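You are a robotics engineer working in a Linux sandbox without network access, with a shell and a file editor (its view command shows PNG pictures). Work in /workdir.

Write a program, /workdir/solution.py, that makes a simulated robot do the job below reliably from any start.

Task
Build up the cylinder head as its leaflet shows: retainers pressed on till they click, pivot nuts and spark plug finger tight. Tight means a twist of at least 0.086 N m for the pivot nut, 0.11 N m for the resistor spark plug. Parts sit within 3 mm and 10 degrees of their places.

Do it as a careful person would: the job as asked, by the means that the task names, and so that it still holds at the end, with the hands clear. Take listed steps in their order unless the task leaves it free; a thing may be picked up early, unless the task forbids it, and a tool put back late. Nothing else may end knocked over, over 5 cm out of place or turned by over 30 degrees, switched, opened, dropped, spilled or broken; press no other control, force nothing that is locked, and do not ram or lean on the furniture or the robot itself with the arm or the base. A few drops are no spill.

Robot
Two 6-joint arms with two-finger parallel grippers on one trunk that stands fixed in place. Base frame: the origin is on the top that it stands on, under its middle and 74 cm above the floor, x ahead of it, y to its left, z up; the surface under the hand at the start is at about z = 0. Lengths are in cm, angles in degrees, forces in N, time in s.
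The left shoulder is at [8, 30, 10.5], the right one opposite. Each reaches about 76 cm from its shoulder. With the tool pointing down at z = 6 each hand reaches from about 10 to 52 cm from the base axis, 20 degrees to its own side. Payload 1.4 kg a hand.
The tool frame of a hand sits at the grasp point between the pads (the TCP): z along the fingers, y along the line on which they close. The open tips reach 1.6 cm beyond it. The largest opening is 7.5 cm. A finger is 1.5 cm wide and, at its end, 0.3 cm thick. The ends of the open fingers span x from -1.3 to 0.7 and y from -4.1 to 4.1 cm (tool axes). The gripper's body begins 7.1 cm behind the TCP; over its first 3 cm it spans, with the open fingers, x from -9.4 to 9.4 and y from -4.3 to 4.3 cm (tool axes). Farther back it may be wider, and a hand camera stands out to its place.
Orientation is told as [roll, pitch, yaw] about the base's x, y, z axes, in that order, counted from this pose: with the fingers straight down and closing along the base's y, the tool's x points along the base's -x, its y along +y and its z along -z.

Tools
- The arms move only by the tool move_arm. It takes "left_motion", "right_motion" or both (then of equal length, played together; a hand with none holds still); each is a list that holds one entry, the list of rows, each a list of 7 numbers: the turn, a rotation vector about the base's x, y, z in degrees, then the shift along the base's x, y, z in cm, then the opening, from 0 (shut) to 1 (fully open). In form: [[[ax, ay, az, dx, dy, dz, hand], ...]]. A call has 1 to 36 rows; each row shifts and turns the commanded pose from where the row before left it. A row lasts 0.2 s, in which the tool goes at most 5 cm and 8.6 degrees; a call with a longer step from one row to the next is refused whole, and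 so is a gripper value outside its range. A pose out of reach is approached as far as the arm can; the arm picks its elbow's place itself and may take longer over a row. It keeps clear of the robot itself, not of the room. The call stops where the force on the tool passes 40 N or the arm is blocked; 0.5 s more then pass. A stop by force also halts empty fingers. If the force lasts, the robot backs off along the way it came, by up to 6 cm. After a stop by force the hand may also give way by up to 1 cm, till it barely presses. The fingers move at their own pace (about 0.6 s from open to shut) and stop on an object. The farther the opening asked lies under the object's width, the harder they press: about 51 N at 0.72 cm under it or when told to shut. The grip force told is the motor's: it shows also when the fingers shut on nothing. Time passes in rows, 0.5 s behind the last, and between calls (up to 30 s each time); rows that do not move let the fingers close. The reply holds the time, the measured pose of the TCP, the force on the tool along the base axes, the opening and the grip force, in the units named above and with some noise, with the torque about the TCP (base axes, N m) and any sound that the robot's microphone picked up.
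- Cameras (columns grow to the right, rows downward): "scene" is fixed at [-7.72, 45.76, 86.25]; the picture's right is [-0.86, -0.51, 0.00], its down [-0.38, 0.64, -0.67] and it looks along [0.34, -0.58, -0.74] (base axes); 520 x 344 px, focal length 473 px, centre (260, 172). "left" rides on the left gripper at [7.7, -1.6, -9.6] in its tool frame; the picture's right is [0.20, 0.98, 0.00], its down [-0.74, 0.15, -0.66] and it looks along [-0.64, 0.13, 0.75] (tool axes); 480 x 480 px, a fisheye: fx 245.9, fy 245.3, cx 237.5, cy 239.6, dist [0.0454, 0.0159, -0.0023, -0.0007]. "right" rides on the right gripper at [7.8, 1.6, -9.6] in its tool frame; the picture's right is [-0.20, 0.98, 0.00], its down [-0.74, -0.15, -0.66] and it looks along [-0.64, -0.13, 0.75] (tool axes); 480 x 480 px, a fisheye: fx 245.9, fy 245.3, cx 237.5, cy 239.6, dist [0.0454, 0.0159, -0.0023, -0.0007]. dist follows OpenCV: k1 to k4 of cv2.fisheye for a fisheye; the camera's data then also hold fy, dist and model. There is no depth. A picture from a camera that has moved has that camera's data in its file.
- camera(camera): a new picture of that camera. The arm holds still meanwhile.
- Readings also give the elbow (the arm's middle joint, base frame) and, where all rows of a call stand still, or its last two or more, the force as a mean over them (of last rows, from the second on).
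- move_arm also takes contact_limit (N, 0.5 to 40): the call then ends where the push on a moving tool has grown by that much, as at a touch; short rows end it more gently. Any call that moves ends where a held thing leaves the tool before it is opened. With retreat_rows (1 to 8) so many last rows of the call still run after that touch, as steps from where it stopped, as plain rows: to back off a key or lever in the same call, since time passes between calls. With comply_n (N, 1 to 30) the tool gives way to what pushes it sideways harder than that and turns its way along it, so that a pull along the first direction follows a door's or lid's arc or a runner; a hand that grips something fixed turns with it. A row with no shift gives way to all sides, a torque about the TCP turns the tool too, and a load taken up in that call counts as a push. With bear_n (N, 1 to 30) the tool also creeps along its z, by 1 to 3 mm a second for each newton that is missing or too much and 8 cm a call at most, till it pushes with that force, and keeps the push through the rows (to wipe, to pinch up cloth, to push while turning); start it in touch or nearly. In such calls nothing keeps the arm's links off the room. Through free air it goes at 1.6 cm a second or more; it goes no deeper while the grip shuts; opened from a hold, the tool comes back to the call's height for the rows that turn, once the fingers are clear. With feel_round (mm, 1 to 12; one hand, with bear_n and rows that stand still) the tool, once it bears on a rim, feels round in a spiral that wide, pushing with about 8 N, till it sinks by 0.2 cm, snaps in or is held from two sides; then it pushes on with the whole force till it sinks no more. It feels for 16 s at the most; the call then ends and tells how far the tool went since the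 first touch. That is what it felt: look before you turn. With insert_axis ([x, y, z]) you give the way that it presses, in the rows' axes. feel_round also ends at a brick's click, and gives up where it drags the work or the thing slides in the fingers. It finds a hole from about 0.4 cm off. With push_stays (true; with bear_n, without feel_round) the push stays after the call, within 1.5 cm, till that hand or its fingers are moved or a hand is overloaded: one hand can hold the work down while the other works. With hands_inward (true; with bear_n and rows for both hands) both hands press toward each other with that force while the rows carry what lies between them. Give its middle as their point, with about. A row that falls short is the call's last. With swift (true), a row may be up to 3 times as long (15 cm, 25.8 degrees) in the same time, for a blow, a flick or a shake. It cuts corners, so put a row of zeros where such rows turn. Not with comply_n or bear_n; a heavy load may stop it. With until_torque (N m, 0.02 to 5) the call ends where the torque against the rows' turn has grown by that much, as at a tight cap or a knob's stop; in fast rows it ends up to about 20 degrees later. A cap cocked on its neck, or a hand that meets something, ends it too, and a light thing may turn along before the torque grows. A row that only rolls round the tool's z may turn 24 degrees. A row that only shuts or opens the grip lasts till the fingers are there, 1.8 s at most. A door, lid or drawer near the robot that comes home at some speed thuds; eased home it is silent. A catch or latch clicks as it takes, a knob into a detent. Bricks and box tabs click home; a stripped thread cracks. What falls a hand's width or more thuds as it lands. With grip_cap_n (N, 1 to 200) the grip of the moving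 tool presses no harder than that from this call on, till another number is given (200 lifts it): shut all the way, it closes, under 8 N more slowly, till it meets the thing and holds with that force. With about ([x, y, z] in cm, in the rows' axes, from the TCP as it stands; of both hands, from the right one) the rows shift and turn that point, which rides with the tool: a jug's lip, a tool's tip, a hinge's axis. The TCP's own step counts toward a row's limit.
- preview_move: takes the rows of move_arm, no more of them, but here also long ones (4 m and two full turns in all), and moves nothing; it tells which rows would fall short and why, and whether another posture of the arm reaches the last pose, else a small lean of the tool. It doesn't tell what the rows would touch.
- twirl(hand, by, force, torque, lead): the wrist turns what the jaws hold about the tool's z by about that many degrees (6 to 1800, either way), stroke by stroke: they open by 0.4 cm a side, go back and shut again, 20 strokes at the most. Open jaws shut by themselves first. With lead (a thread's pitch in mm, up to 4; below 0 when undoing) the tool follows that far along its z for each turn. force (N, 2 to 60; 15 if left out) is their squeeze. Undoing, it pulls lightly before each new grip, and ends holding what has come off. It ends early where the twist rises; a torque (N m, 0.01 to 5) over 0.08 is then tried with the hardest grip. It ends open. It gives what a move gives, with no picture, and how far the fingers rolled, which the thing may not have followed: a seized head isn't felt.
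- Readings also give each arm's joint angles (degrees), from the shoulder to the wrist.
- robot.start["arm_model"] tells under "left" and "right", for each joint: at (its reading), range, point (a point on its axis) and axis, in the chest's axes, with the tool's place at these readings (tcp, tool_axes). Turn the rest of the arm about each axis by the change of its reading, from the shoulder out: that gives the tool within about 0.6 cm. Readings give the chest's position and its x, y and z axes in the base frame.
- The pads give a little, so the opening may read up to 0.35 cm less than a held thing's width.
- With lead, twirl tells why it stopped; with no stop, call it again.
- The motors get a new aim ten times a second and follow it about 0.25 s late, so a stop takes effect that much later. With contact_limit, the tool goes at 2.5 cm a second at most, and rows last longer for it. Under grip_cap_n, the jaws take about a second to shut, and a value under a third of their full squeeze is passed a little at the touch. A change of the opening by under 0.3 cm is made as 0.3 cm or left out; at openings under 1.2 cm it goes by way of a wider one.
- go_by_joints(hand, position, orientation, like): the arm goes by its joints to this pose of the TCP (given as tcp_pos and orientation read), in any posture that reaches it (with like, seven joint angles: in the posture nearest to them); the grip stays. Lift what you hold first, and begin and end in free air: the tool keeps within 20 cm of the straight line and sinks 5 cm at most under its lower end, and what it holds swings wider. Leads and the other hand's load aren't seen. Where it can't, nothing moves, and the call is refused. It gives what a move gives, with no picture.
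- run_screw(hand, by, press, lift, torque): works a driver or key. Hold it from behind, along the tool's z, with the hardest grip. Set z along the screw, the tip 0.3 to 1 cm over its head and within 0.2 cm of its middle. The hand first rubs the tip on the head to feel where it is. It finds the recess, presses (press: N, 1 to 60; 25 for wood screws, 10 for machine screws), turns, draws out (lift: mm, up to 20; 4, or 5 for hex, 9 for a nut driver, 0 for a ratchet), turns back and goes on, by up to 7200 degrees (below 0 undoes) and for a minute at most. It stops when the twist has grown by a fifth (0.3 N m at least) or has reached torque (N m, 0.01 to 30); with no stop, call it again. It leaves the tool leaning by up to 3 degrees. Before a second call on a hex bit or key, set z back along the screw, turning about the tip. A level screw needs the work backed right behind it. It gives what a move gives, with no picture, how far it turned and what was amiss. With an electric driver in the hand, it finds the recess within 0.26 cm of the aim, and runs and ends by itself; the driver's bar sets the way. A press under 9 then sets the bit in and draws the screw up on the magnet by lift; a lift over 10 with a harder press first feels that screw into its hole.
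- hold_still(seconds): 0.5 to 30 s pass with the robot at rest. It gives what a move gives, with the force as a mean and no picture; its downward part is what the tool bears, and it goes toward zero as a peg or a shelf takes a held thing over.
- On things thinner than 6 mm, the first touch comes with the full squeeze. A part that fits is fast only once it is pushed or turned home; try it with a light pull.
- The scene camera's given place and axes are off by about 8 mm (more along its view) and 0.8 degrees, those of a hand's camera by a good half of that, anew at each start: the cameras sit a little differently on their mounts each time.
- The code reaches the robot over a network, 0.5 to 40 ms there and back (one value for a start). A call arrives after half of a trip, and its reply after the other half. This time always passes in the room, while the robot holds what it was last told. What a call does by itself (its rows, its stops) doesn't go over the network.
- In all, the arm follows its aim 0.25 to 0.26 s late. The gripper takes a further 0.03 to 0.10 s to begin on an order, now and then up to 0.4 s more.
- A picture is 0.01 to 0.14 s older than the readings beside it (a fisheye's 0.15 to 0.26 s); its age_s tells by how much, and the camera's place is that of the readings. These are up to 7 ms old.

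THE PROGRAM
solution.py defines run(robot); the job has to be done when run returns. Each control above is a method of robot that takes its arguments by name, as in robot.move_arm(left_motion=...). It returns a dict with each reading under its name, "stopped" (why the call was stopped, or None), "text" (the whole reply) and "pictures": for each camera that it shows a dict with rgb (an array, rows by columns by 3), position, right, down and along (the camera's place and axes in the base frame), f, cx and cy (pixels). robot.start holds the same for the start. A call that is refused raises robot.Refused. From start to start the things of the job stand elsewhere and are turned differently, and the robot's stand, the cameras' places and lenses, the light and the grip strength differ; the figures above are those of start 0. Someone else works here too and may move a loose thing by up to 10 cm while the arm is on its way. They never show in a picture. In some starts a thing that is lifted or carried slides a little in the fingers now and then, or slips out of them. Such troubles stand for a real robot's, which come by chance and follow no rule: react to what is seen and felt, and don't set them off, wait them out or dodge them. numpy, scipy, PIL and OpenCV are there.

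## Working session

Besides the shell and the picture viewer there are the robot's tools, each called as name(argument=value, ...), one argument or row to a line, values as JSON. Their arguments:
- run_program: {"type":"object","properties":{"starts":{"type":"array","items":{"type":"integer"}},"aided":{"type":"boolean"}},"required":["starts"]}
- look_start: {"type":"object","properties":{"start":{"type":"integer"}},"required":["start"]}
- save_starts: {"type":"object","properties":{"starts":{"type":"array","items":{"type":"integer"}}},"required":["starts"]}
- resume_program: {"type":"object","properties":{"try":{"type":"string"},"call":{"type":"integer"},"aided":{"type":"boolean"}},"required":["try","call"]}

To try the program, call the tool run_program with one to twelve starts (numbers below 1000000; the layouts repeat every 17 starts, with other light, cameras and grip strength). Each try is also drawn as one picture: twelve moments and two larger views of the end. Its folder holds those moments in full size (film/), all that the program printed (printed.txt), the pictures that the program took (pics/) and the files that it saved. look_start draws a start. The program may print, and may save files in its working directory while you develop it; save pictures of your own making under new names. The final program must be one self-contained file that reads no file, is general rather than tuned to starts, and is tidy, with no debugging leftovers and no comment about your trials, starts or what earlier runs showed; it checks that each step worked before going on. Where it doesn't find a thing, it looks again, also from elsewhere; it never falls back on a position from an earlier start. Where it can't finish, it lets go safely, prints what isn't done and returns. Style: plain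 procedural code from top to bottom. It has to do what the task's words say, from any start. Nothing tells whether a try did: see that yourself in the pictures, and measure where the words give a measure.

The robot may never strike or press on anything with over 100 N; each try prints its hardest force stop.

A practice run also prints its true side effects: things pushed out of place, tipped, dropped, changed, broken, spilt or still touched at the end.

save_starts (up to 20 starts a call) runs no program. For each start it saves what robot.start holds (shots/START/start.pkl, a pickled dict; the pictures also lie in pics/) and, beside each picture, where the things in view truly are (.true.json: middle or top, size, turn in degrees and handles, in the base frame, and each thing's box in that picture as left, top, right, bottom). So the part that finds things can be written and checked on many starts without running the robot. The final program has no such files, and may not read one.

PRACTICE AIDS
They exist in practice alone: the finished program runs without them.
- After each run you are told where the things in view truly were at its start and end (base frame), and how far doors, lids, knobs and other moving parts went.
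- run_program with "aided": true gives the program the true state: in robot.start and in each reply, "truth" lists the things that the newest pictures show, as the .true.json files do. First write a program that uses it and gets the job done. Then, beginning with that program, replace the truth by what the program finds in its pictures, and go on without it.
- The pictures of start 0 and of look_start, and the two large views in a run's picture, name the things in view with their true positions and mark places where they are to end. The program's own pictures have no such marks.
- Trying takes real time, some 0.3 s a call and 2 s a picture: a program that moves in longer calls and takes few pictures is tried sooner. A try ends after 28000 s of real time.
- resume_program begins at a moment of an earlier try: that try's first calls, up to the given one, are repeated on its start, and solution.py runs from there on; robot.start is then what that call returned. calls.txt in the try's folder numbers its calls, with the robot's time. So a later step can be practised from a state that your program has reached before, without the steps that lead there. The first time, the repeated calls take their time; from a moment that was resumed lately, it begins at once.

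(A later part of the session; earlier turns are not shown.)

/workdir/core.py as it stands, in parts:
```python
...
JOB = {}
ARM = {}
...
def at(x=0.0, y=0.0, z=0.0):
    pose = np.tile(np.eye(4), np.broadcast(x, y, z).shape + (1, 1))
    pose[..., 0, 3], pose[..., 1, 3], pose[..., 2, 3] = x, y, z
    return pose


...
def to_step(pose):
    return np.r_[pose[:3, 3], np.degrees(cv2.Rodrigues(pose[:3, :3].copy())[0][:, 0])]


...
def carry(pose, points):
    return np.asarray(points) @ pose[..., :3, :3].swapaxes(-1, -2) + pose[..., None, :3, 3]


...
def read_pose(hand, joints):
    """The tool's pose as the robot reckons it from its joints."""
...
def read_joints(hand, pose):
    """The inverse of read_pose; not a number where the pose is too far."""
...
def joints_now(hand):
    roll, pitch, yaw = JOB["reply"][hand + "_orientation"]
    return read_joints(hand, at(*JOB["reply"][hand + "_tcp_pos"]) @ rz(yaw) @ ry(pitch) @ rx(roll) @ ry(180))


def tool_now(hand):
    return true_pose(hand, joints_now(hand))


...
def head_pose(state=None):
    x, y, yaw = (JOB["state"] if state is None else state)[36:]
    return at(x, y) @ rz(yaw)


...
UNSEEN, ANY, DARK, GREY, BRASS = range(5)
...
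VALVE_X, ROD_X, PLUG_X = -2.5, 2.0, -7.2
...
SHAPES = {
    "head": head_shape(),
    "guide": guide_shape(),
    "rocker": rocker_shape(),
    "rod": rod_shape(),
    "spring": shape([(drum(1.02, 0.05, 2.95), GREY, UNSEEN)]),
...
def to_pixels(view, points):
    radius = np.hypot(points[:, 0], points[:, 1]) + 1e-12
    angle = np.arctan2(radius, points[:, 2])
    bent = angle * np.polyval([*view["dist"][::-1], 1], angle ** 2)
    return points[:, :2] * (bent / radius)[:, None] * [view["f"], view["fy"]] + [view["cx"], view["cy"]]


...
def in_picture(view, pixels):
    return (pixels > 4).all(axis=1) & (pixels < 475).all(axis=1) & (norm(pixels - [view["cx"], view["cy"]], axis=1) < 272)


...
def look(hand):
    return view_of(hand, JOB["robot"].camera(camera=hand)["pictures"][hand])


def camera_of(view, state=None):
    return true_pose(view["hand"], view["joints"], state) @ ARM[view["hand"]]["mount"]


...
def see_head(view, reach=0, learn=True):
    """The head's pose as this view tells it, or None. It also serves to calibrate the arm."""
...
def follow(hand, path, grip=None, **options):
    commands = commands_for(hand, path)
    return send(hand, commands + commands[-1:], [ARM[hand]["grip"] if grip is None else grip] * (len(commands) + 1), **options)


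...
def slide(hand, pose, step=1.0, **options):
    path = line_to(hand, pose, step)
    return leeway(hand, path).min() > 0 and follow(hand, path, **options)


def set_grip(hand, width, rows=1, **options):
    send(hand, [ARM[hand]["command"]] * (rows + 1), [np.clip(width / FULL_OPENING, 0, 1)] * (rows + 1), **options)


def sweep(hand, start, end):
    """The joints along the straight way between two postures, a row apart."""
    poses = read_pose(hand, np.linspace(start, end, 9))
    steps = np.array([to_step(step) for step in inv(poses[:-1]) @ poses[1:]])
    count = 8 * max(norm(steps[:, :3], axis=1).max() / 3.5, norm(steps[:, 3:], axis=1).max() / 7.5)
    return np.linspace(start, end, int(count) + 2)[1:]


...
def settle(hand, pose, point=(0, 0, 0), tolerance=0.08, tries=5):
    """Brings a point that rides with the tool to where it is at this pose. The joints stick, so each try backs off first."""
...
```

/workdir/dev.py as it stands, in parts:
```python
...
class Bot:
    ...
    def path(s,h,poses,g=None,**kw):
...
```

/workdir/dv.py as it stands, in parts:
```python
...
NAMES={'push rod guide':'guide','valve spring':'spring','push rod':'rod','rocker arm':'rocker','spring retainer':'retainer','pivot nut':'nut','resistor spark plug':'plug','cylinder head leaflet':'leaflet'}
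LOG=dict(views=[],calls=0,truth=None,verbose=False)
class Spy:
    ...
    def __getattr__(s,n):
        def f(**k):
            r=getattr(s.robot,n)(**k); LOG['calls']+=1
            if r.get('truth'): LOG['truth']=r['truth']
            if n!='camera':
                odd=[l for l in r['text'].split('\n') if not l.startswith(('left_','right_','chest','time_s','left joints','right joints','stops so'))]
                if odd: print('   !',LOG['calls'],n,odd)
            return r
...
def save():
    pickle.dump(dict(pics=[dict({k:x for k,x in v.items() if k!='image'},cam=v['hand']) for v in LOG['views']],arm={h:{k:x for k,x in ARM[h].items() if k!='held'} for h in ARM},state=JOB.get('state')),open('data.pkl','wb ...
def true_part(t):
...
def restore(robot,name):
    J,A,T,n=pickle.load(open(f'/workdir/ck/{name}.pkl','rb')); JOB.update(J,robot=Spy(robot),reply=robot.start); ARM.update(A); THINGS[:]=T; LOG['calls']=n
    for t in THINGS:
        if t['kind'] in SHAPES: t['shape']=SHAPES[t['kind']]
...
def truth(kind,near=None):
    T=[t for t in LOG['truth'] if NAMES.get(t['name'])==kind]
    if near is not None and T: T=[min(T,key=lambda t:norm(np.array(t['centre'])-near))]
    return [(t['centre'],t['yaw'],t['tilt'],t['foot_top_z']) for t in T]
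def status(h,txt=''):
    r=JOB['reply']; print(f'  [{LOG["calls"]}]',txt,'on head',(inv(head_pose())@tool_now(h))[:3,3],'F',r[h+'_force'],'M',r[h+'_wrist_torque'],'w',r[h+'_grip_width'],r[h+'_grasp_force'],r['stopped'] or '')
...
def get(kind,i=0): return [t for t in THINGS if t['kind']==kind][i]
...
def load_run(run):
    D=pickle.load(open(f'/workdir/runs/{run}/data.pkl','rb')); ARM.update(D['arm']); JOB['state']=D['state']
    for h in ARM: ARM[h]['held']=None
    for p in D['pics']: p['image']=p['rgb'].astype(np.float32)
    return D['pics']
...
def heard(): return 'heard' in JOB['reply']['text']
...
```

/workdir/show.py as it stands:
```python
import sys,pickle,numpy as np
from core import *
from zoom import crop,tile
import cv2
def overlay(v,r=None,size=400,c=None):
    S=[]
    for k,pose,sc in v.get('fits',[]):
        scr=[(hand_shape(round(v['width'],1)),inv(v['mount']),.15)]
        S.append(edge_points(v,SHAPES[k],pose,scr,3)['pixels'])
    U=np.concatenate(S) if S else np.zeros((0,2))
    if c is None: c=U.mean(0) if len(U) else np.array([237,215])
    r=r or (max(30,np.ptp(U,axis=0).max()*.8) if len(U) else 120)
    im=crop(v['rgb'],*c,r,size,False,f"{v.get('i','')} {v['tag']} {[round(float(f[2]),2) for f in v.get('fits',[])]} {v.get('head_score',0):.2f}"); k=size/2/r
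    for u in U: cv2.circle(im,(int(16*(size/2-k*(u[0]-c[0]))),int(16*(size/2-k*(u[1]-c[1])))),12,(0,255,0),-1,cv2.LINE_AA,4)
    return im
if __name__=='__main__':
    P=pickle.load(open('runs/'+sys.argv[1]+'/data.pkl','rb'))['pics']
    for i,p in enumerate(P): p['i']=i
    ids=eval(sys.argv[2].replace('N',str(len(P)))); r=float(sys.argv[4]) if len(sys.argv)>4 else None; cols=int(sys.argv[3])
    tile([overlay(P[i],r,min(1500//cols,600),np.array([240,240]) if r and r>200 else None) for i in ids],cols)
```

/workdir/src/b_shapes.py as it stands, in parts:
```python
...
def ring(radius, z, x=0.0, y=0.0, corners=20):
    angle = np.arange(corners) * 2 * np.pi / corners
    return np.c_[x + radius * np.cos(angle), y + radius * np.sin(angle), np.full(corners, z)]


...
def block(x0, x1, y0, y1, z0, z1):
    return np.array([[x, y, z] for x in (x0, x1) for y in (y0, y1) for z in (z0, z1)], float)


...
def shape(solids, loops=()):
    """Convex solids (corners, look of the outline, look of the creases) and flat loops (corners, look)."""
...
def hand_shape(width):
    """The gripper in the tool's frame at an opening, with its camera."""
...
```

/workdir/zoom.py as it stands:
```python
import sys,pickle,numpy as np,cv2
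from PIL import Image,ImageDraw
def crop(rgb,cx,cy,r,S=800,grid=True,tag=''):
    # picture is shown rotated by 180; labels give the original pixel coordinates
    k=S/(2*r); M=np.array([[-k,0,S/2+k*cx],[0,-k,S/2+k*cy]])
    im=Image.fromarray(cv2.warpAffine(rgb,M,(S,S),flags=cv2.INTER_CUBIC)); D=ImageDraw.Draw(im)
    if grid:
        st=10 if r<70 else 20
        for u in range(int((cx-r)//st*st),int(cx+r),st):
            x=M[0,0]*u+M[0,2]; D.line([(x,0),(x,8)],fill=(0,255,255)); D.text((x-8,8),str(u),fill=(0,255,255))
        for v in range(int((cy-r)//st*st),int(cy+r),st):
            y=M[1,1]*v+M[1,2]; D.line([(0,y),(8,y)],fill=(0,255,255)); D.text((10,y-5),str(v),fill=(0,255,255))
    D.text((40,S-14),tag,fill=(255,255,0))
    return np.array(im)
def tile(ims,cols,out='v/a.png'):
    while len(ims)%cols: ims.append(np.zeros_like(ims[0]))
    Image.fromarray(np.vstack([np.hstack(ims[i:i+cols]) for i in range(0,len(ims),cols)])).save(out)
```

run_program(
  starts=[2],
  aided=true,
)

```text
start 2: the program ran to its end; ended at 406 s after 262 calls; force stops 0; side effects: ch rod0 is still touched; picture: runs/017_start2/film.png
truly, at the start (base frame, cm): push rod guide middle [19.4, 1.0, 0.8], turned -97.0 degrees; valve spring middle [41.3, 31.9, 1.5], turned -130.0 degrees; push rod middle [41.1, -9.7, 6.1], turned -90.0 degrees; rocker arm middle [54.4, -15.9, 0.9], turned -11.0 degrees; valve spring middle [47.4, 3.1, 1.5], turned -11.0 degrees; push rod middle [41.1, -14.1, 6.1], turned -90.0 degrees; rocker arm middle [22.3, 16.6, 0.9], turned -42.0 degrees; spring retainer middle [34.7, 20.8, 0.5], turned -170.0 degrees; pivot nut middle [36.6, -4.4, 0.8], turned 9.0 degrees; spring retainer middle [41.1, 18.3, 0.5], turned 123.0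 degrees; pivot nut middle [49.6, -4.2, 0.8], turned 124.0 degrees; resistor spark plug middle [24.2, -3.5, 0.9], turned 33.0 degrees; cylinder head leaflet middle [65.4, 13.9, 13.3], turned -82.0 degrees
truly, at the end (base frame, cm): push rod guide middle [38.1, 6.0, 9.4], turned -90.0 degrees; valve spring middle [34.6, 3.9, 10.0], turned -129.0 degrees; push rod middle [39.1, 3.9, 8.8], turned -44.0 degrees; rocker arm middle [54.4, -15.9, 0.9], turned -11.0 degrees; valve spring middle [34.5, 8.2, 10.0], turned 64.0 degrees; push rod middle [41.1, -14.1, 6.1], turned -90.0 degrees; rocker arm middle [22.3, 16.6, 0.9], turned -42.0 degrees; spring retainer middle [29.0, 17.3, 0.5], turned -168.0 degrees; pivot nut middle [36.6, -4.4, 0.8], turned 9.0 degrees; spring retainer middle [34.5, 8.1, 11.7], turned 144.0 degrees; pivot nut middle [49.6, -4.2, 0.8], turned 124.0 degrees; resistor spark plug middle [24.2, -3.5, 0.9], turned 33.0 degrees; cylinder head leaflet middle [65.4, 13.9, 13.3], turned -82.0 degrees
126261699 [-0.06 -0.    0.04] part on head [0.31 0.06 9.52 0.3  0.39 0.43]
  settle [0.05 0.02 0.04]
  head 0.6860004352088732 hand 0.7367404568778972 [-0.08  0.01  0.05] part on head [ 0.01 -0.08  9.56  0.2  -0.1  -0.17]
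[([38.2, 3.8, 16.3], -45.0, 5, [10.5, 22.0]), ([41.1, -14.1, 6.1], -90.0, 2, [0.4, 11.9])]
CKPT 2_rod_over call 236
  [238] part [ 0.13 -0.15  9.15] z 10.15 tilt [0.65 0.82] F [0.9, -1.5, 4.2] w 0.48 (np.float64(0.7), np.float64(0.78))
  [240] part [ 0.38 -1.    9.14] z 10.14 tilt [-0.94  2.11] F [1.6, -1.8, 3.1] w 0.48 (np.float64(0.56), np.float64(0.78))
  [243] part [ 0.31 -0.69  9.12] z 10.12 tilt [-1.26  1.62] F [0.9, -1.1, 4.4] w 0.48 (np.float64(0.71), np.float64(0.78))
  [245] part [ 0.88 -0.86  9.09] z 10.09 tilt [-1.12  1.66] F [1.4, -1.6, 4.1] w 0.48 (np.float64(0.74), np.float64(0.79))
  [248] part [ 0.15 -0.04  7.97] z 8.97 tilt [-1.3   0.24] F [1.8, -1.7, 1.3] w 0.48 (np.float64(0.69), np.float64(0.82))
True
[([38.4, 3.8, 14.7], -45.0, 6, [8.9, 20.4]), ([41.1, -14.1, 6.1], -90.0, 2, [0.4, 11.9])]
  [250] part [0.3  0.01 6.72] z 7.72 tilt [-0.19 -0.08] F [-1.1, 0.8, -0.5] w 0.48 (np.float64(0.68), np.float64(0.8))
[([38.6, 3.8, 13.5], -45.0, 5, [7.8, 19.2]), ([41.1, -14.1, 6.1], -90.0, 2, [0.4, 11.9])]
  [252] part [0.38 0.02 5.72] z 6.72 tilt [ 0.57 -0.37] F [1.9, -1.7, 1.1] w 0.48 (np.float64(0.66), np.float64(0.79))
[([38.6, 3.8, 12.5], -44.0, 5, [6.8, 18.3]), ([41.1, -14.1, 6.1], -90.0, 2, [0.4, 11.9])]
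  [254] part [ 0.91 -0.14  5.64] z 6.64 tilt [-3.65  1.59] F [2.4, -0.5, 5.0] w 0.5 (np.float64(0.71), np.float64(0.71))
[([38.6, 3.9, 12.3], -46.0, 5, [6.6, 18.1]), ([41.1, -14.1, 6.1], -90.0, 2, [0.4, 11.9])]
  [256] part [ 1.22 -0.    2.73] z 3.73 tilt [-2.34  0.27] F [-0.1, 1.9, 1.3] w 0.5 (np.float64(0.64), 0.0)
[([38.9, 3.9, 9.5], -46.0, 3, [3.8, 15.2]), ([41.1, -14.1, 6.1], -90.0, 2, [0.4, 11.9])]
  [258] part [ 1.73 -0.    2.38] z 3.38 tilt [-3.24  0.63] F [1.7, -0.2, 5.8] w 0.5 (np.float64(0.63), np.float64(0.83))
[([39.1, 3.9, 9.1], -45.0, 1, [3.4, 14.8]), ([41.1, -14.1, 6.1], -90.0, 2, [0.4, 11.9])]
  [260] part [ 2.06 -0.01  2.22] z 3.22 tilt [-3.63  1.01] F [1.1, 1.7, 8.5] w 0.5 (np.float64(0.63), np.float64(0.79))
[([39.1, 3.9, 8.9], -45.0, 0, [3.2, 14.6]), ([41.1, -14.1, 6.1], -90.0, 2, [0.4, 11.9])]
  [262] part [ 2.53 -0.04  2.23] z 3.23 tilt [-5.78  1.3 ] F [-0.8, 2.8, 12.4] w 0.5 (np.float64(0.59), np.float64(0.84))
[([39.1, 3.9, 8.8], -44.0, 2, [3.1, 14.6]), ([41.1, -14.1, 6.1], -90.0, 2, [0.4, 11.9])]
```

```bash
cd /workdir && sed -n '/^left lean@pick 15/,$p' runs/017_start2/printed.txt | cut -c1-200 | sed 's/np.float64//g' | head -120 | tail -88; python3 show.py 017_start2 "range(N-24,N-8)" 4 120
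```

```text
  head 0.7827555018072238 hand 0.4645134266052218 [-0.1  -0.01  0.03] part on head [ 0.05 -0.13  4.29 -0.    0.11 -0.24]
  [126] part [-0.15 -0.14  0.88] z 9.3 tilt [ 0.57 -0.31] F [2.3, -1.3, 1.6] w 1.99 ((0.77), (0.45))
  [128] part [-0.15 -0.17  0.86] z 9.28 tilt [-0.43  0.58] F [1.4, -0.8, 7.8] w 1.99 ((0.76), (0.48))
  [130] part [-0.15 -0.03  0.04] z 8.46 tilt [-0.32  0.11] F [1.8, -0.9, 2.4] w 1.99 ((0.75), (0.5))
True
  [132] part [0.01 0.   0.03] z 8.45 tilt [-0.17  0.32] F [-1.7, 1.0, 5.1] w 1.99 ((0.74), (0.47))
truth [([34.5, 3.9, 10.0], -129.0, 0, [8.5, 11.5]), ([34.6, 8.1, 10.0], 69.0, 0, [8.5, 11.5])]
left lean@pick 15 lean in part 15 -> goal0
  seen 0.16682413503231627
  seen 0.02870156303534684 settle [-0.    0.01  0.06]
  [142] touch 0.05 low 0.25 on head [-3.96 14.93  1.61] F [0.3, 0.2, 11.2] M [0.24, 0.07, 0.04] w 3.19 0.1 
  seen 0.16417357578664546 off [ 0.27 -0.76  0.07  0.34 -0.44 -0.05]
  [146] closed on head [-4.07 15.42  1.71] F [0.8, -0.2, -0.5] M [0.01, 0.01, 0.01] w 0.0 0.0 
  in hand 0.03196401633764779 [-0. -0.  0.] [-0.   -0.01  0.  ]
  head 0.7837820560080608 hand 0.19765287094202408 [-0.39 -0.01  0.11] part on head [ 0.36 -0.39  2.83 -0.33 -0.31 -0.3 ]
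  settle [ 0.04 -0.03  0.07]
  head 0.7967015331643054 hand 0.30419591143093516 [ 0.14 -0.01 -0.04] part on head [-0.14  0.08  1.55  0.26  0.23 -0.32]
  settle [ 0.03 -0.03  0.14]
  head 0.8019647702517146 hand 0.1818966443334843 [ 0.15  0.01 -0.04] part on head [-0.2   0.05  1.54 -0.07 -0.17  0.09]
  [161] part [ 0.09 -0.12  1.17] z 12.17 tilt [-0.1   0.51] F [0.2, -0.8, 7.2] w 0.0 ((0.79), (0.09))
  [163] part [ 0.25 -0.17  1.16] z 12.16 tilt [0.25 0.54] F [1.1, -1.4, 6.8] w 0.0 ((0.8), (0.11))
  [166] part [ 0.22 -0.07  1.15] z 12.15 tilt [-0.85  0.54] F [1.9, -1.8, 5.2] w 0.0 ((0.8), (0.24))
  [168] part [ 0.22 -0.75  0.44] z 11.44 tilt [-0.52  1.46] F [1.6, -2.9, 2.6] w 0.0 ((0.79), (0.13))
True
  [169] part [ 0.29 -0.73  0.38] z 11.38 tilt [-1.59  2.43] F [0.8, -2.9, 7.3] w 0.0 
  [170] part [ 0.29 -0.76  0.27] z 11.27 tilt [-2.09  3.25] F [-0.6, -1.8, 14.2] w 0.0 
  [171] part [ 0.29 -0.8   0.23] z 11.23 tilt [-2.78  4.12] F [-3.0, 0.3, 15.5] w 0.0 
  [172] part [ 0.28 -0.85  0.2 ] z 11.2 tilt [-3.44  4.77] F [-3.7, 1.9, 20.1] w 0.0 
  [173] part [ 0.26 -0.86  0.06] z 11.06 tilt [-4.13  5.39] F [-4.4, 2.9, 24.5] w 0.0 
  [174] part [ 0.24 -0.81 -0.32] z 10.68 tilt [-4.4   5.56] F [-5.0, 3.5, 26.9] w 0.0 
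truth [([29.0, 17.3, 0.5], -168.0, 0, [0.0, 0.9]), ([41.1, 18.3, 0.5], 123.0, 0, [0.0, 0.9])]
left lean@pick 15 lean in part 15 -> goal0
  seen 0.8160279439414452
  seen 0.7839617034416341 settle [ 0.03 -0.09  0.08]
  [185] touch 0.02 low 0.25 on head [ 3.91 12.62  1.6 ] F [0.6, -0.3, 8.4] M [0.15, 0.07, 0.03] w 3.31 0.2 
  seen 0.7006084431499041 off [ 0.05  0.1   0.14 -0.13  0.15  0.05]
  [189] closed on head [ 3.78 12.44  1.7 ] F [-0.2, 0.2, 0.7] M [0.04, -0.03, -0.02] w 2.09 30.6 
  in hand 0.8065556764902141 [ 0.01 -0.05 -0.  ] [ 0.01  0.01 -0.  ]
  head 0.7447128792030722 hand 0.7408412556570559 [-0.    0.01  0.  ] part on head [-0.11 -0.12  2.36 -0.3   0.38 -0.1 ]
  settle [-0.02 -0.05  0.09]
  head 0.7777851269066998 hand 0.7543004121742312 [ 0.   -0.01 -0.  ] part on head [ 0.04  0.07  1.57  0.1  -0.09  0.09]
  settle [ 0.01  0.02 -0.02]
  head 0.7634437648232993 hand 0.7283065041133179 [ 0. -0. -0.] part on head [-0.03 -0.02  1.73  0.25  0.08 -0.07]
  [204] part [-0.01 -0.01  0.13] z 11.13 tilt [ 0.06 -0.25] F [1.3, -1.4, 2.3] w 2.09 ((0.76), (0.68))
True
  [205] part [0.1  0.06 0.05] z 11.05 tilt [-1.2   0.87] F [0.5, -0.3, 7.6] w 2.09 
  [206] part [ 0.01 -0.14 -0.06] z 10.94 tilt [-1.87  1.45] F [-0.9, 1.3, 13.6] w 2.09 
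  [207] part [ 0.12 -0.04 -0.18] z 10.82 tilt [-2.48  1.89] F [-2.3, 1.3, 17.3] w 2.09 
  [208] part [ 0.12 -0.15 -0.39] z 10.61 tilt [-3.45  2.53] F [-4.3, 4.2, 18.8] w 2.09 
  [209] part [ 0.23 -0.1  -0.62] z 10.38 tilt [-4.13  3.09] F [-4.4, 4.1, 21.6] w 2.09 
  [210] part [ 0.44 -0.34 -1.67] z 9.33 tilt [-4.09  2.81] F [-4.6, 2.9, 23.7] w 1.97 
truth [([29.0, 17.3, 0.5], -168.0, 0, [0.0, 0.9]), ([34.5, 8.1, 11.7], 144.0, 0, [11.2, 12.1])]
CKPT 2_ret call 214
left lean@pick 35 lean in part 35 -> goal3
  seen 0.6412327936248658
  seen 0.7169234701303717 settle [0.03 0.02 0.24]
  seen 0.6969686519220641 off [ 0.44 -0.02  0.24  0.21  0.4   0.01]
  [223] closed on head [  3.63 -15.36  11.24] F [-0.4, 0.6, 0.5] M [-0.03, -0.04, -0.03] w 0.48 31.4 
  in hand 0.7439919523734523 [-0.01  3.14 -0.02] [ 0.2   0.03 -0.14]
0.7373669865014725 [([41.3, -9.9, 10.7], -90.0, 1, [5.0, 16.5]), ([41.1, -14.1, 6.1], -90.0, 2, [0.4, 11.9])]
  head 0.7196435503126296 hand 0.8091115530070571 [-0.17  0.01  0.12] part on head [-0.08 -0.2  10.24  0.57  0.43 -0.57]
  settle [ 0.04 -0.03  0.06]
  head 0.716064213206533 hand 0.82619126261699 [-0.06 -0.    0.04] part on head [0.31 0.06 9.52 0.3  0.39 0.43]
  settle [0.05 0.02 0.04]
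  head 0.6860004352088732 hand 0.7367404568778972 [-0.08  0.01  0.05] part on head [ 0.01 -0.08  9.56  0.2  -0.1  -0.17]
[([38.2, 3.8, 16.3], -45.0, 5, [10.5, 22.0]), ([41.1, -14.1, 6.1], -90.0, 2, [0.4, 11.9])]
CKPT 2_rod_over call 236
  [238] part [ 0.13 -0.15  9.15] z 10.15 tilt [0.65 0.82] F [0.9, -1.5, 4.2] w 0.48 ((0.7), (0.78))
  [240] part [ 0.38 -1.    9.14] z 10.14 tilt [-0.94  2.11] F [1.6, -1.8, 3.1] w 0.48 ((0.56), (0.78))
  [243] part [ 0.31 -0.69  9.12] z 10.12 tilt [-1.26  1.62] F [0.9, -1.1, 4.4] w 0.48 ((0.71), (0.78))
  [245] part [ 0.88 -0.86  9.09] z 10.09 tilt [-1.12  1.66] F [1.4, -1.6, 4.1] w 0.48 ((0.74), (0.79))
  [248] part [ 0.15 -0.04  7.97] z 8.97 tilt [-1.3   0.24] F [1.8, -1.7, 1.3] w 0.48 ((0.69), (0.82))
True
[([38.4, 3.8, 14.7], -45.0, 6, [8.9, 20.4]), ([41.1, -14.1, 6.1], -90.0, 2, [0.4, 11.9])]
  [250] part [0.3  0.01 6.72] z 7.72 tilt [-0.19 -0.08] F [-1.1, 0.8, -0.5] w 0.48 ((0.68), (0.8))
[([38.6, 3.8, 13.5], -45.0, 5, [7.8, 19.2]), ([41.1, -14.1, 6.1], -90.0, 2, [0.4, 11.9])]
  [252] part [0.38 0.02 5.72] z 6.72 tilt [ 0.57 -0.37] F [1.9, -1.7, 1.1] w 0.48 ((0.66), (0.79))
[([38.6, 3.8, 12.5], -44.0, 5, [6.8, 18.3]), ([41.1, -14.1, 6.1], -90.0, 2, [0.4, 11.9])]
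  [254] part [ 0.91 -0.14  5.64] z 6.64 tilt [-3.65  1.59] F [2.4, -0.5, 5.0] w 0.5 ((0.71), (0.71))
[([38.6, 3.9, 12.3], -46.0, 5, [6.6, 18.1]), ([41.1, -14.1, 6.1], -90.0, 2, [0.4, 11.9])]
  [256] part [ 1.22 -0.    2.73] z 3.73 tilt [-2.34  0.27] F [-0.1, 1.9, 1.3] w 0.5 ((0.64), 0.0)
[([38.9, 3.9, 9.5], -46.0, 3, [3.8, 15.2]), ([41.1, -14.1, 6.1], -90.0, 2, [0.4, 11.9])]
  [258] part [ 1.73 -0.    2.38] z 3.38 tilt [-3.24  0.63] F [1.7, -0.2, 5.8] w 0.5 ((0.63), (0.83))
[([39.1, 3.9, 9.1], -45.0, 1, [3.4, 14.8]), ([41.1, -14.1, 6.1], -90.0, 2, [0.4, 11.9])]
  [260] part [ 2.06 -0.01  2.22] z 3.22 tilt [-3.63  1.01] F [1.1, 1.7, 8.5] w 0.5 ((0.63), (0.79))
[([39.1, 3.9, 8.9], -45.0, 0, [3.2, 14.6]), ([41.1, -14.1, 6.1], -90.0, 2, [0.4, 11.9])]
  [262] part [ 2.53 -0.04  2.23] z 3.23 tilt [-5.78  1.3 ] F [-0.8, 2.8, 12.4] w 0.5 ((0.59), (0.84))
[([39.1, 3.9, 8.8], -44.0, 2, [3.1, 14.6]), ([41.1, -14.1, 6.1], -90.0, 2, [0.4, 11.9])]
```

View /workdir/v/a.png

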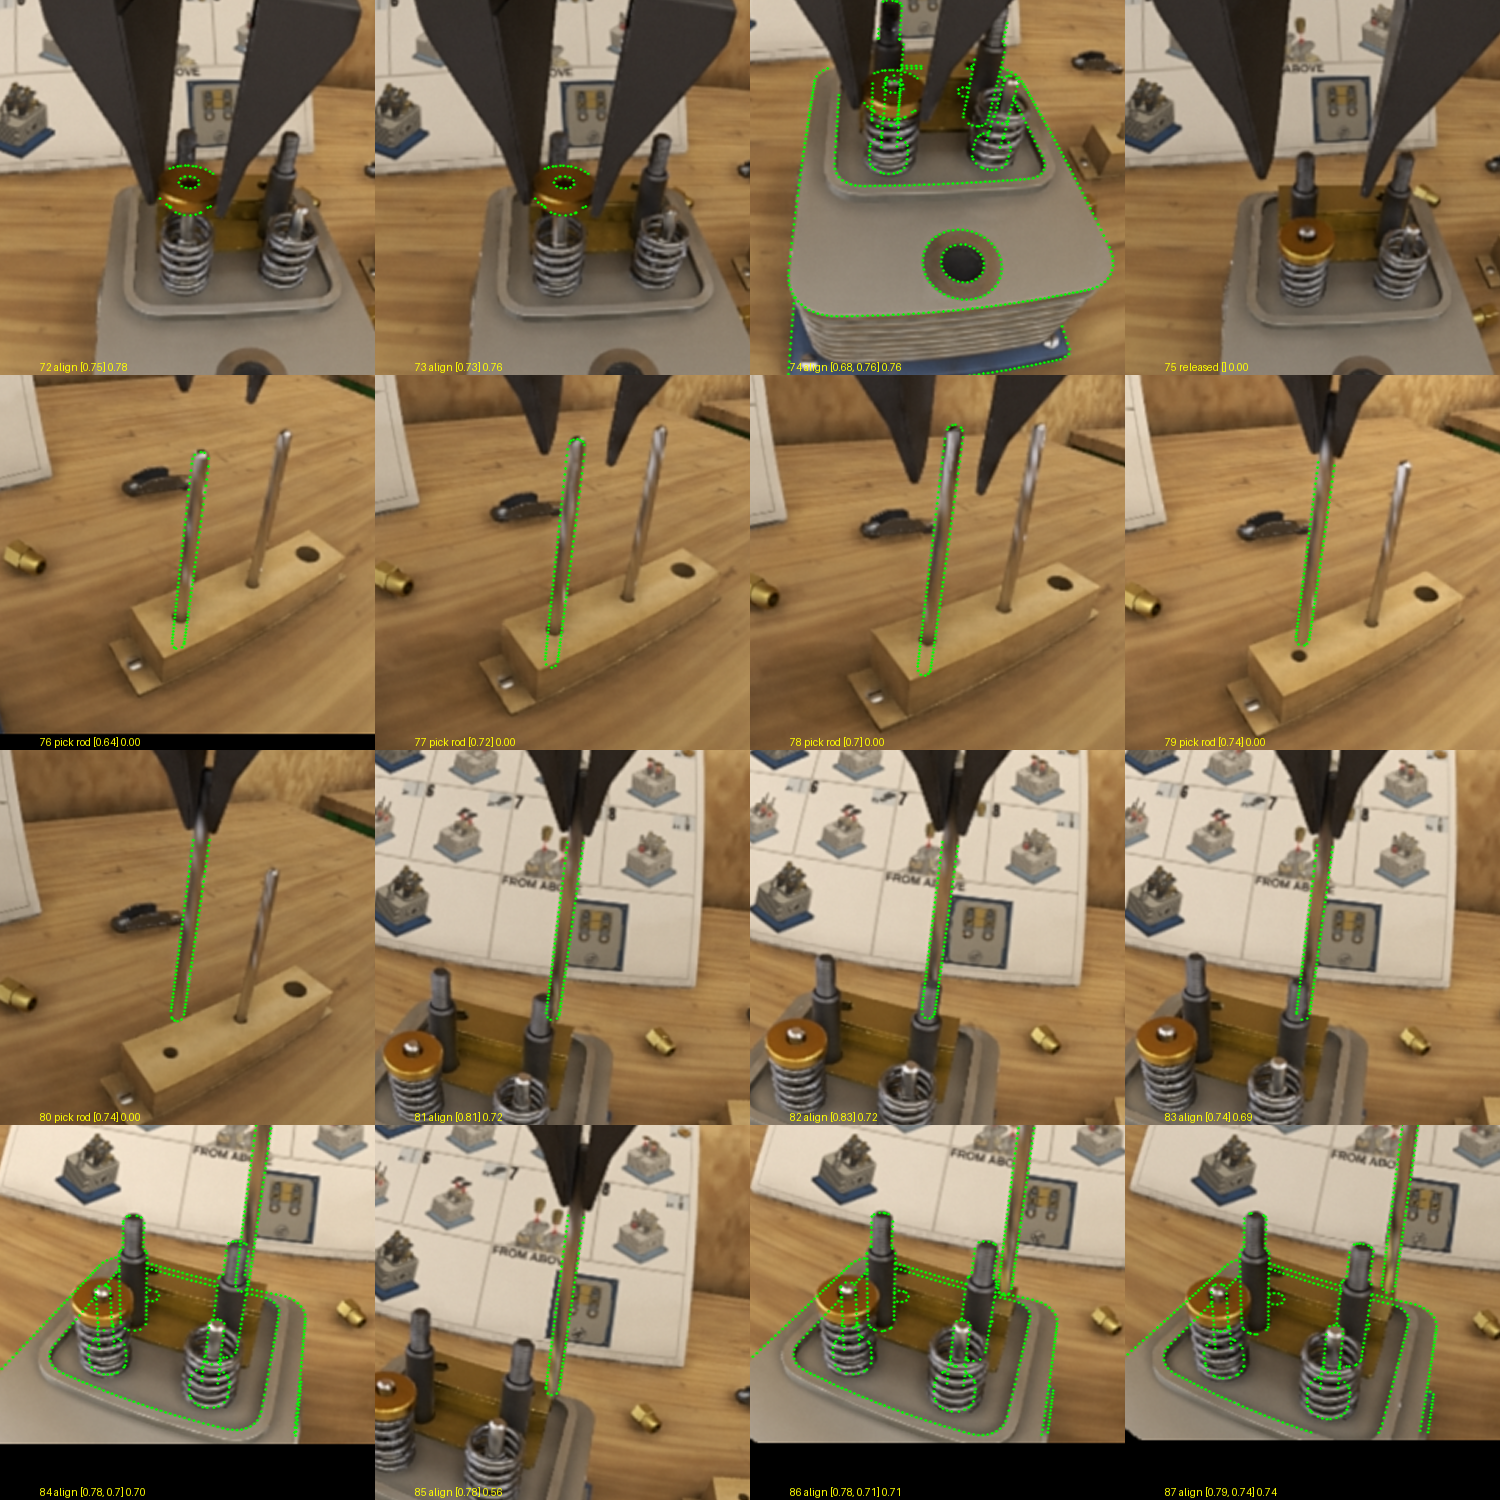

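```bash
cd /workdir && python3 - <<'E'
s=open('dv.py').read()
s=s.replace("""            if r.get('truth'): LOG['truth']=r['truth']
""","""            if r.get('truth'): LOG['truth']=r['truth']
            LOG.setdefault('replies',[]).append((n,{a:b for a,b in r.items() if a not in('pictures','truth','arm_model')},{h:ARM[h].get('command') for h in ARM}))
""")
s=s.replace("state=JOB.get('state')),open","state=JOB.get('state'),replies=LOG.get('replies')),open")
s+='''
def jacobian(h,q,point=(0,0,0)):
    T=read_pose(h,q)@at(*point); P=read_pose(h,q+1e-3*np.eye(6))@at(*point)
    return np.array([np.r_[(p-T)[:3,3]/100,np.radians(to_step(p@inv(T))[3:])] for p in P]).T*1e3*57.2958
def retruth(thing,near):
    t=min((t for t in LOG['truth'] if NAMES.get(t['name'])==thing['kind']),key=lambda t:norm(np.array(t['centre'])-near)); thing['pose']=JOB['gauge']@true_part(t)
'''
open('dv.py','w').write(s)
E
cat > solution.py <<'E'
import sys; sys.path.insert(0,'/workdir')
from dv import *
def run(robot):
    restore(robot,'2_ret'); n='2'; h='left'
    try:
        T=tool_now(h); set_grip(h,.8,2)
        g=inv(head_pose())@T; g[:3,3]=0
        C=hand_shape(.8)['corners']; z=carry(g,C)[:,2]; p=C[z<z.min()+.1].mean(0)*[1,0,1]; print(p)
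        def P(z): return JOB['H']@at(VALVE_X,2.1,z)@g@at(*-p)
        JOB['H']=see_head(look(h)); slide(h,P(13)); JOB['H']=see_head(look(h)); print(settle(h,P(13),p,.06))
        for z in (11.5,10.5,9.5,8.5,7.5,6.5,5.5):
            slide(h,P(z),.4); status(h); print((inv(JOB['H'])@tool_now(h)@at(*p))[:3,3],truth('retainer'))
            if heard(): break
            JOB['robot'].hold_still(seconds=.5)
        look(h); slide(h,P(15)); look(h)
        for k in range(12):
            q=joints_now(h)+np.random.default_rng(k).normal(0,[2,0,0,3,4,8]); follow(h,sweep(h,joints_now(h),q)); JOB['robot'].hold_still(seconds=1)
    finally: save()
E
```

```text
(no output)
```

resume_program(
  try="017_start2",
  call=214,
  aided=true,
)

```text
start 2: the program ran to its end; ended at 396 s after 42 calls; force stops 0; side effects: none; picture: runs/018_start2/film.png
truly, at the start (base frame, cm): push rod guide middle [19.4, 1.0, 0.8], turned -97.0 degrees; valve spring middle [41.3, 31.9, 1.5], turned -130.0 degrees; push rod middle [41.1, -9.7, 6.1], turned -90.0 degrees; rocker arm middle [54.4, -15.9, 0.9], turned -11.0 degrees; valve spring middle [47.4, 3.1, 1.5], turned -11.0 degrees; push rod middle [41.1, -14.1, 6.1], turned -90.0 degrees; rocker arm middle [22.3, 16.6, 0.9], turned -42.0 degrees; spring retainer middle [34.7, 20.8, 0.5], turned -170.0 degrees; pivot nut middle [36.6, -4.4, 0.8], turned 9.0 degrees; spring retainer middle [41.1, 18.3, 0.5], turned 123.0 degrees; pivot nut middle [49.6, -4.2, 0.8], turned 124.0 degrees; resistor spark plug middle [24.2, -3.5, 0.9], turned 33.0 degrees; cylinder head leaflet middle [65.4, 13.9, 13.3], turned -82.0 degrees
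truly, at the end (base frame, cm): push rod guide middle [38.1, 6.0, 9.3], turned -89.0 degrees; valve spring middle [34.6, 3.9, 10.0], turned -129.0 degrees; push rod middle [41.1, -9.7, 6.1], turned -90.0 degrees; rocker arm middle [54.4, -15.9, 0.9], turned -11.0 degrees; valve spring middle [34.5, 8.2, 10.0], turned 64.0 degrees; push rod middle [41.1, -14.1, 6.1], turned -90.0 degrees; rocker arm middle [22.3, 16.6, 0.9], turned -42.0 degrees; spring retainer middle [29.0, 17.3, 0.5], turned -168.0 degrees; pivot nut middle [36.6, -4.4, 0.8], turned 9.0 degrees; spring retainer middle [34.5, 8.1, 11.6], turned 144.0 degrees; pivot nut middle [49.6, -4.2, 0.8], turned 124.0 degrees; resistor spark plug middle [24.2, -3.5, 0.9], turned 33.0 degrees; cylinder head leaflet middle [65.4, 13.9, 13.3], turned -82.0 degrees
[ 0.6  -0.    1.46]
[0.02 0.03 0.07]
  [221]  on head [-2.13  2.11 13.74] F [1.4, 0.3, 4.4] M [0.01, 0.02, -0.02] w 0.77 0.1 
[-2.43  2.03 12.15] [([29.0, 17.3, 0.5], -168.0, 0, [0.0, 0.9]), ([34.5, 8.1, 11.7], 144.0, 0, [11.2, 12.1])]
  [223]  on head [-2.14  2.1  13.61] F [0.7, -0.2, 12.6] M [0.0, 0.07, 0.04] w 0.77 0.3 
[-2.41  2.   12.02] [([29.0, 17.3, 0.5], -168.0, 0, [0.0, 0.9]), ([34.5, 8.1, 11.7], 144.0, 0, [11.2, 12.1])]
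  [225]  on head [-2.16  2.04 13.54] F [-2.6, 2.5, 13.2] M [0.02, 0.11, -0.01] w 0.77 0.7 
[-2.4   1.93 11.95] [([29.0, 17.3, 0.5], -168.0, 0, [0.0, 0.9]), ([34.5, 8.1, 11.7], 144.0, 1, [11.2, 12.1])]
  [227]  on head [-2.1   2.13 13.46] F [-4.2, 3.7, 16.9] M [0.08, 0.02, -0.01] w 0.77 0.5 
[-2.31  1.99 11.86] [([29.0, 17.3, 0.5], -168.0, 0, [0.0, 0.9]), ([34.5, 8.1, 11.7], 144.0, 2, [11.1, 12.2])]
   ! 229 move_arm ['heard: snap']
  [229]  on head [-2.19  2.14 13.35] F [-4.1, 2.7, 23.9] M [0.21, 0.11, 0.02] w 0.77 1.3 
[-2.39  1.98 11.75] [([29.0, 17.3, 0.5], -168.0, 0, [0.0, 0.9]), ([34.5, 8.1, 11.6], 144.0, 0, [11.1, 12.0])]
```

```bash
cd /workdir && cat > t3.py <<'E'
from dv import *
D=pickle.load(open('runs/018_start2/data.pkl','rb')); ARM.update(D['arm']); JOB['state']=D['state']
R=D['replies']; h='left'; A=[];B=[]
for i,(n,r,c) in enumerate(R):
    if n=='hold_still':
        JOB['reply']=r; q=joints_now(h); dq=read_joints(h,c[h])-q
        F=np.r_[r.get(h+'_mean force',r[h+'_force']),r[h+'_wrist_torque']]
        tau=-jacobian(h,q).T@F; A.append(dq); B.append(tau); print(dq,tau,F)
A=np.array(A);B=np.array(B); print((A*B).sum(0)/(A*A).sum(0), 'Nm/deg'); print([np.polyfit(A[:,k],B[:,k],1) for k in range(6)])
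print(R[-1][1]['text'])
E
python3 t3.py
```

```text
[-0.32 -0.18  1.55 -1.05  0.47 -0.61] [-0.1   1.62  1.72  0.52 -0.02  0.02] [ 1.5  -0.77  4.91 -0.01  0.02 -0.01]
[-0.27  1.72  2.35 -1.74  0.47 -0.62] [-0.03  4.08  3.28  0.27  0.03  0.02] [-0.13  0.17 11.96  0.02  0.04  0.01]
[-0.09  2.8   3.08 -2.38  0.24 -0.51] [-0.08  4.77  3.35 -0.19  0.   -0.04] [-1.76  1.68 13.88  0.04  0.08 -0.01]
[ 0.2   4.06  3.45 -2.77 -0.34 -0.51] [-0.06  6.1   3.98 -0.53 -0.01 -0.05] [-3.61  2.92 17.63  0.09  0.08  0.02]
[ 0.23  0.2  -0.33  0.59 -0.36  0.44] [ 0.08 -0.12 -0.34 -0.26  0.    0.  ] [-0.98  0.41 -0.52  0.03 -0.02  0.02]
[ 0.54  0.13 -0.18 -0.32  0.07  0.76] [ 0.05 -0.22 -0.46 -0.34  0.02 -0.01] [-1.02  0.53 -0.71  0.03  0.03  0.01]
[ 0.28 -0.03 -0.01 -0.55  0.34  0.61] [ 0.07 -0.22 -0.59 -0.48  0.08 -0.  ] [-1.56  0.77 -0.83 -0.01  0.04 -0.01]
[ 0.15  0.04 -0.15  0.05 -0.48 -0.44] [ 0.08  0.15  0.26  0.12 -0.02 -0.01] [ 0.43 -0.46  0.68  0.07  0.04  0.01]
[-0.27 -0.02 -0.07  0.67 -0.19 -0.45] [-0.09 -0.06 -0.23 -0.19 -0.03 -0.03] [-0.54  0.64 -0.37 -0.02 -0.02 -0.02]
[-0.2  -0.02 -0.01  0.71  0.4   0.17] [-0.07 -0.   -0.07 -0.06  0.    0.02] [-0.19  0.28 -0.12 -0.04  0.    0.01]
[ 0.16 -0.   -0.06 -0.04  0.48  0.2 ] [0.14 0.2  0.34 0.21 0.07 0.02] [ 0.5  -0.62  0.68 -0.03  0.03  0.  ]
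[ 0.1   0.04 -0.15  0.17 -0.13 -0.59] [ 0.04  0.13  0.4   0.31 -0.04 -0.  ] [ 1.04 -0.72  0.64  0.05  0.    0.02]
[ 0.    0.03 -0.06 -0.23 -0.22 -0.45] [-0.13  0.05  0.01 -0.03 -0.07 -0.04] [ 0.13  0.32  0.18  0.04  0.01 -0.01]
[-0.07  0.03 -0.09  0.75  0.33 -0.52] [-0.06 -0.   -0.17 -0.17 -0.01 -0.08] [-0.39  0.67 -0.18 -0.01 -0.01 -0.07]
[-0.12  0.02  0.01  0.66 -0.12  0.33] [-0.06  0.07  0.11  0.07 -0.02  0.04] [ 0.19 -0.1   0.21 -0.01  0.    0.04]
[ 0.01  0.02 -0.18  0.11 -0.26 -0.52] [-0.08  0.18  0.26  0.15 -0.06 -0.01] [ 0.48 -0.18  0.57  0.03 -0.01  0.01]
[0.22 1.64 1.17 0.05 0.07 0.03] Nm/deg
[array([ 0.23, -0.02]), array([1.58, 0.17]), array([1.14, 0.09]), array([ 0.04, -0.02]), array([ 0.07, -0.01]), array([ 0.03, -0.  ])]
time_s: 396.1
left_tcp_pos: [38.93, 2.51, 18.29]
left_orientation: [-3.6, -30.9, -25.3]
left_force: [0.5, -0.6, 0.8]
left_mean force: [0.48, -0.18, 0.57]
left_wrist_torque: [0.03, -0.01, 0.01]
left_grip_width: 0.77
left_grasp_force: 0.0
left_joint angles: [40.1, 16.7, 0.0, 74.8, 57.6, 94.1, 12.7]
left_elbow: [13.32, 23.79, 35.78]
right_tcp_pos: [28.08, -40.22, 22.25]
right_orientation: [2.9, -27.1, -30.0]
right_force: [0.5, 0.1, 0.1]
right_mean force: [0.02, 0.06, -0.07]
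right_wrist_torque: [0.04, 0.03, 0.02]
right_grip_width: 7.49
right_grasp_force: 0.1
right_joint angles: [-26.3, -17.5, 0.0, 98.1, 72.2, 88.8, 3.3]
right_elbow: [0.71, -27.4, 35.69]
chest position: [0.0, 0.01, 10.52]
chest axes: [[1.0, 0.0, 0.0], [0.0, 1.0, 0.0], [0.0, 0.0, 1.0]]
```

```bash
cd /workdir && cat > t4.py <<'E'
from dv import *
from zoom import crop,tile
from show import overlay
P=load_run('017_start2')
def stand(y0=-4.6,y1=8.6,w=1.5,h=3,f=2,fw=1.2,yb=6.6):
    return shape([(block(-w,w,-y1,-y0,0,h),ANY,ANY),(block(-fw,fw,-y1-f,-y0+f,0,.3),ANY,UNSEEN)],[(ring(.38,h,0,y),DARK) for y in(-2.2,2.2)]+[(ring(.6,h,0,-yb),DARK)])
SHAPES['stand']=stand()
ims=[]
for i in list(range(12))+[76,78,80]:
    p=P[i]; T=inv(camera_of(p))@head_pose()@at(4,-17.9)
    u=to_pixels(p,T[None,:3,3])
    if in_picture(p,u)[0]:
        p['fits']=[('stand',T,0)]; p['i']=i; ims.append(overlay(p,None,500)); print(i,norm(T[:3,3]))
tile(ims[-9:],3)
E
python3 t4.py
```

```text
Traceback (most recent call last):
ValueError: not enough values to unpack (expected 2, got 0)

During handling of the above exception, another exception occurred:

Traceback (most recent call last):
  File "/workdir/t4.py", line 13, in <module>
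    p['fits']=[('stand',T,0)]; p['i']=i; ims.append(overlay(p,None,500)); print(i,norm(T[:3,3]))
                                                    ~~~~~~~^^^^^^^^^^^^
  File "/workdir/show.py", line 8, in overlay
    scr=[(hand_shape(round(v['width'],1)),inv(v['mount']),.15)]
                                          ~~~^^^^^^^^^^^^
numpy.linalg.LinAlgError: 0-dimensional array given. Array must be at least two-dimensional
```

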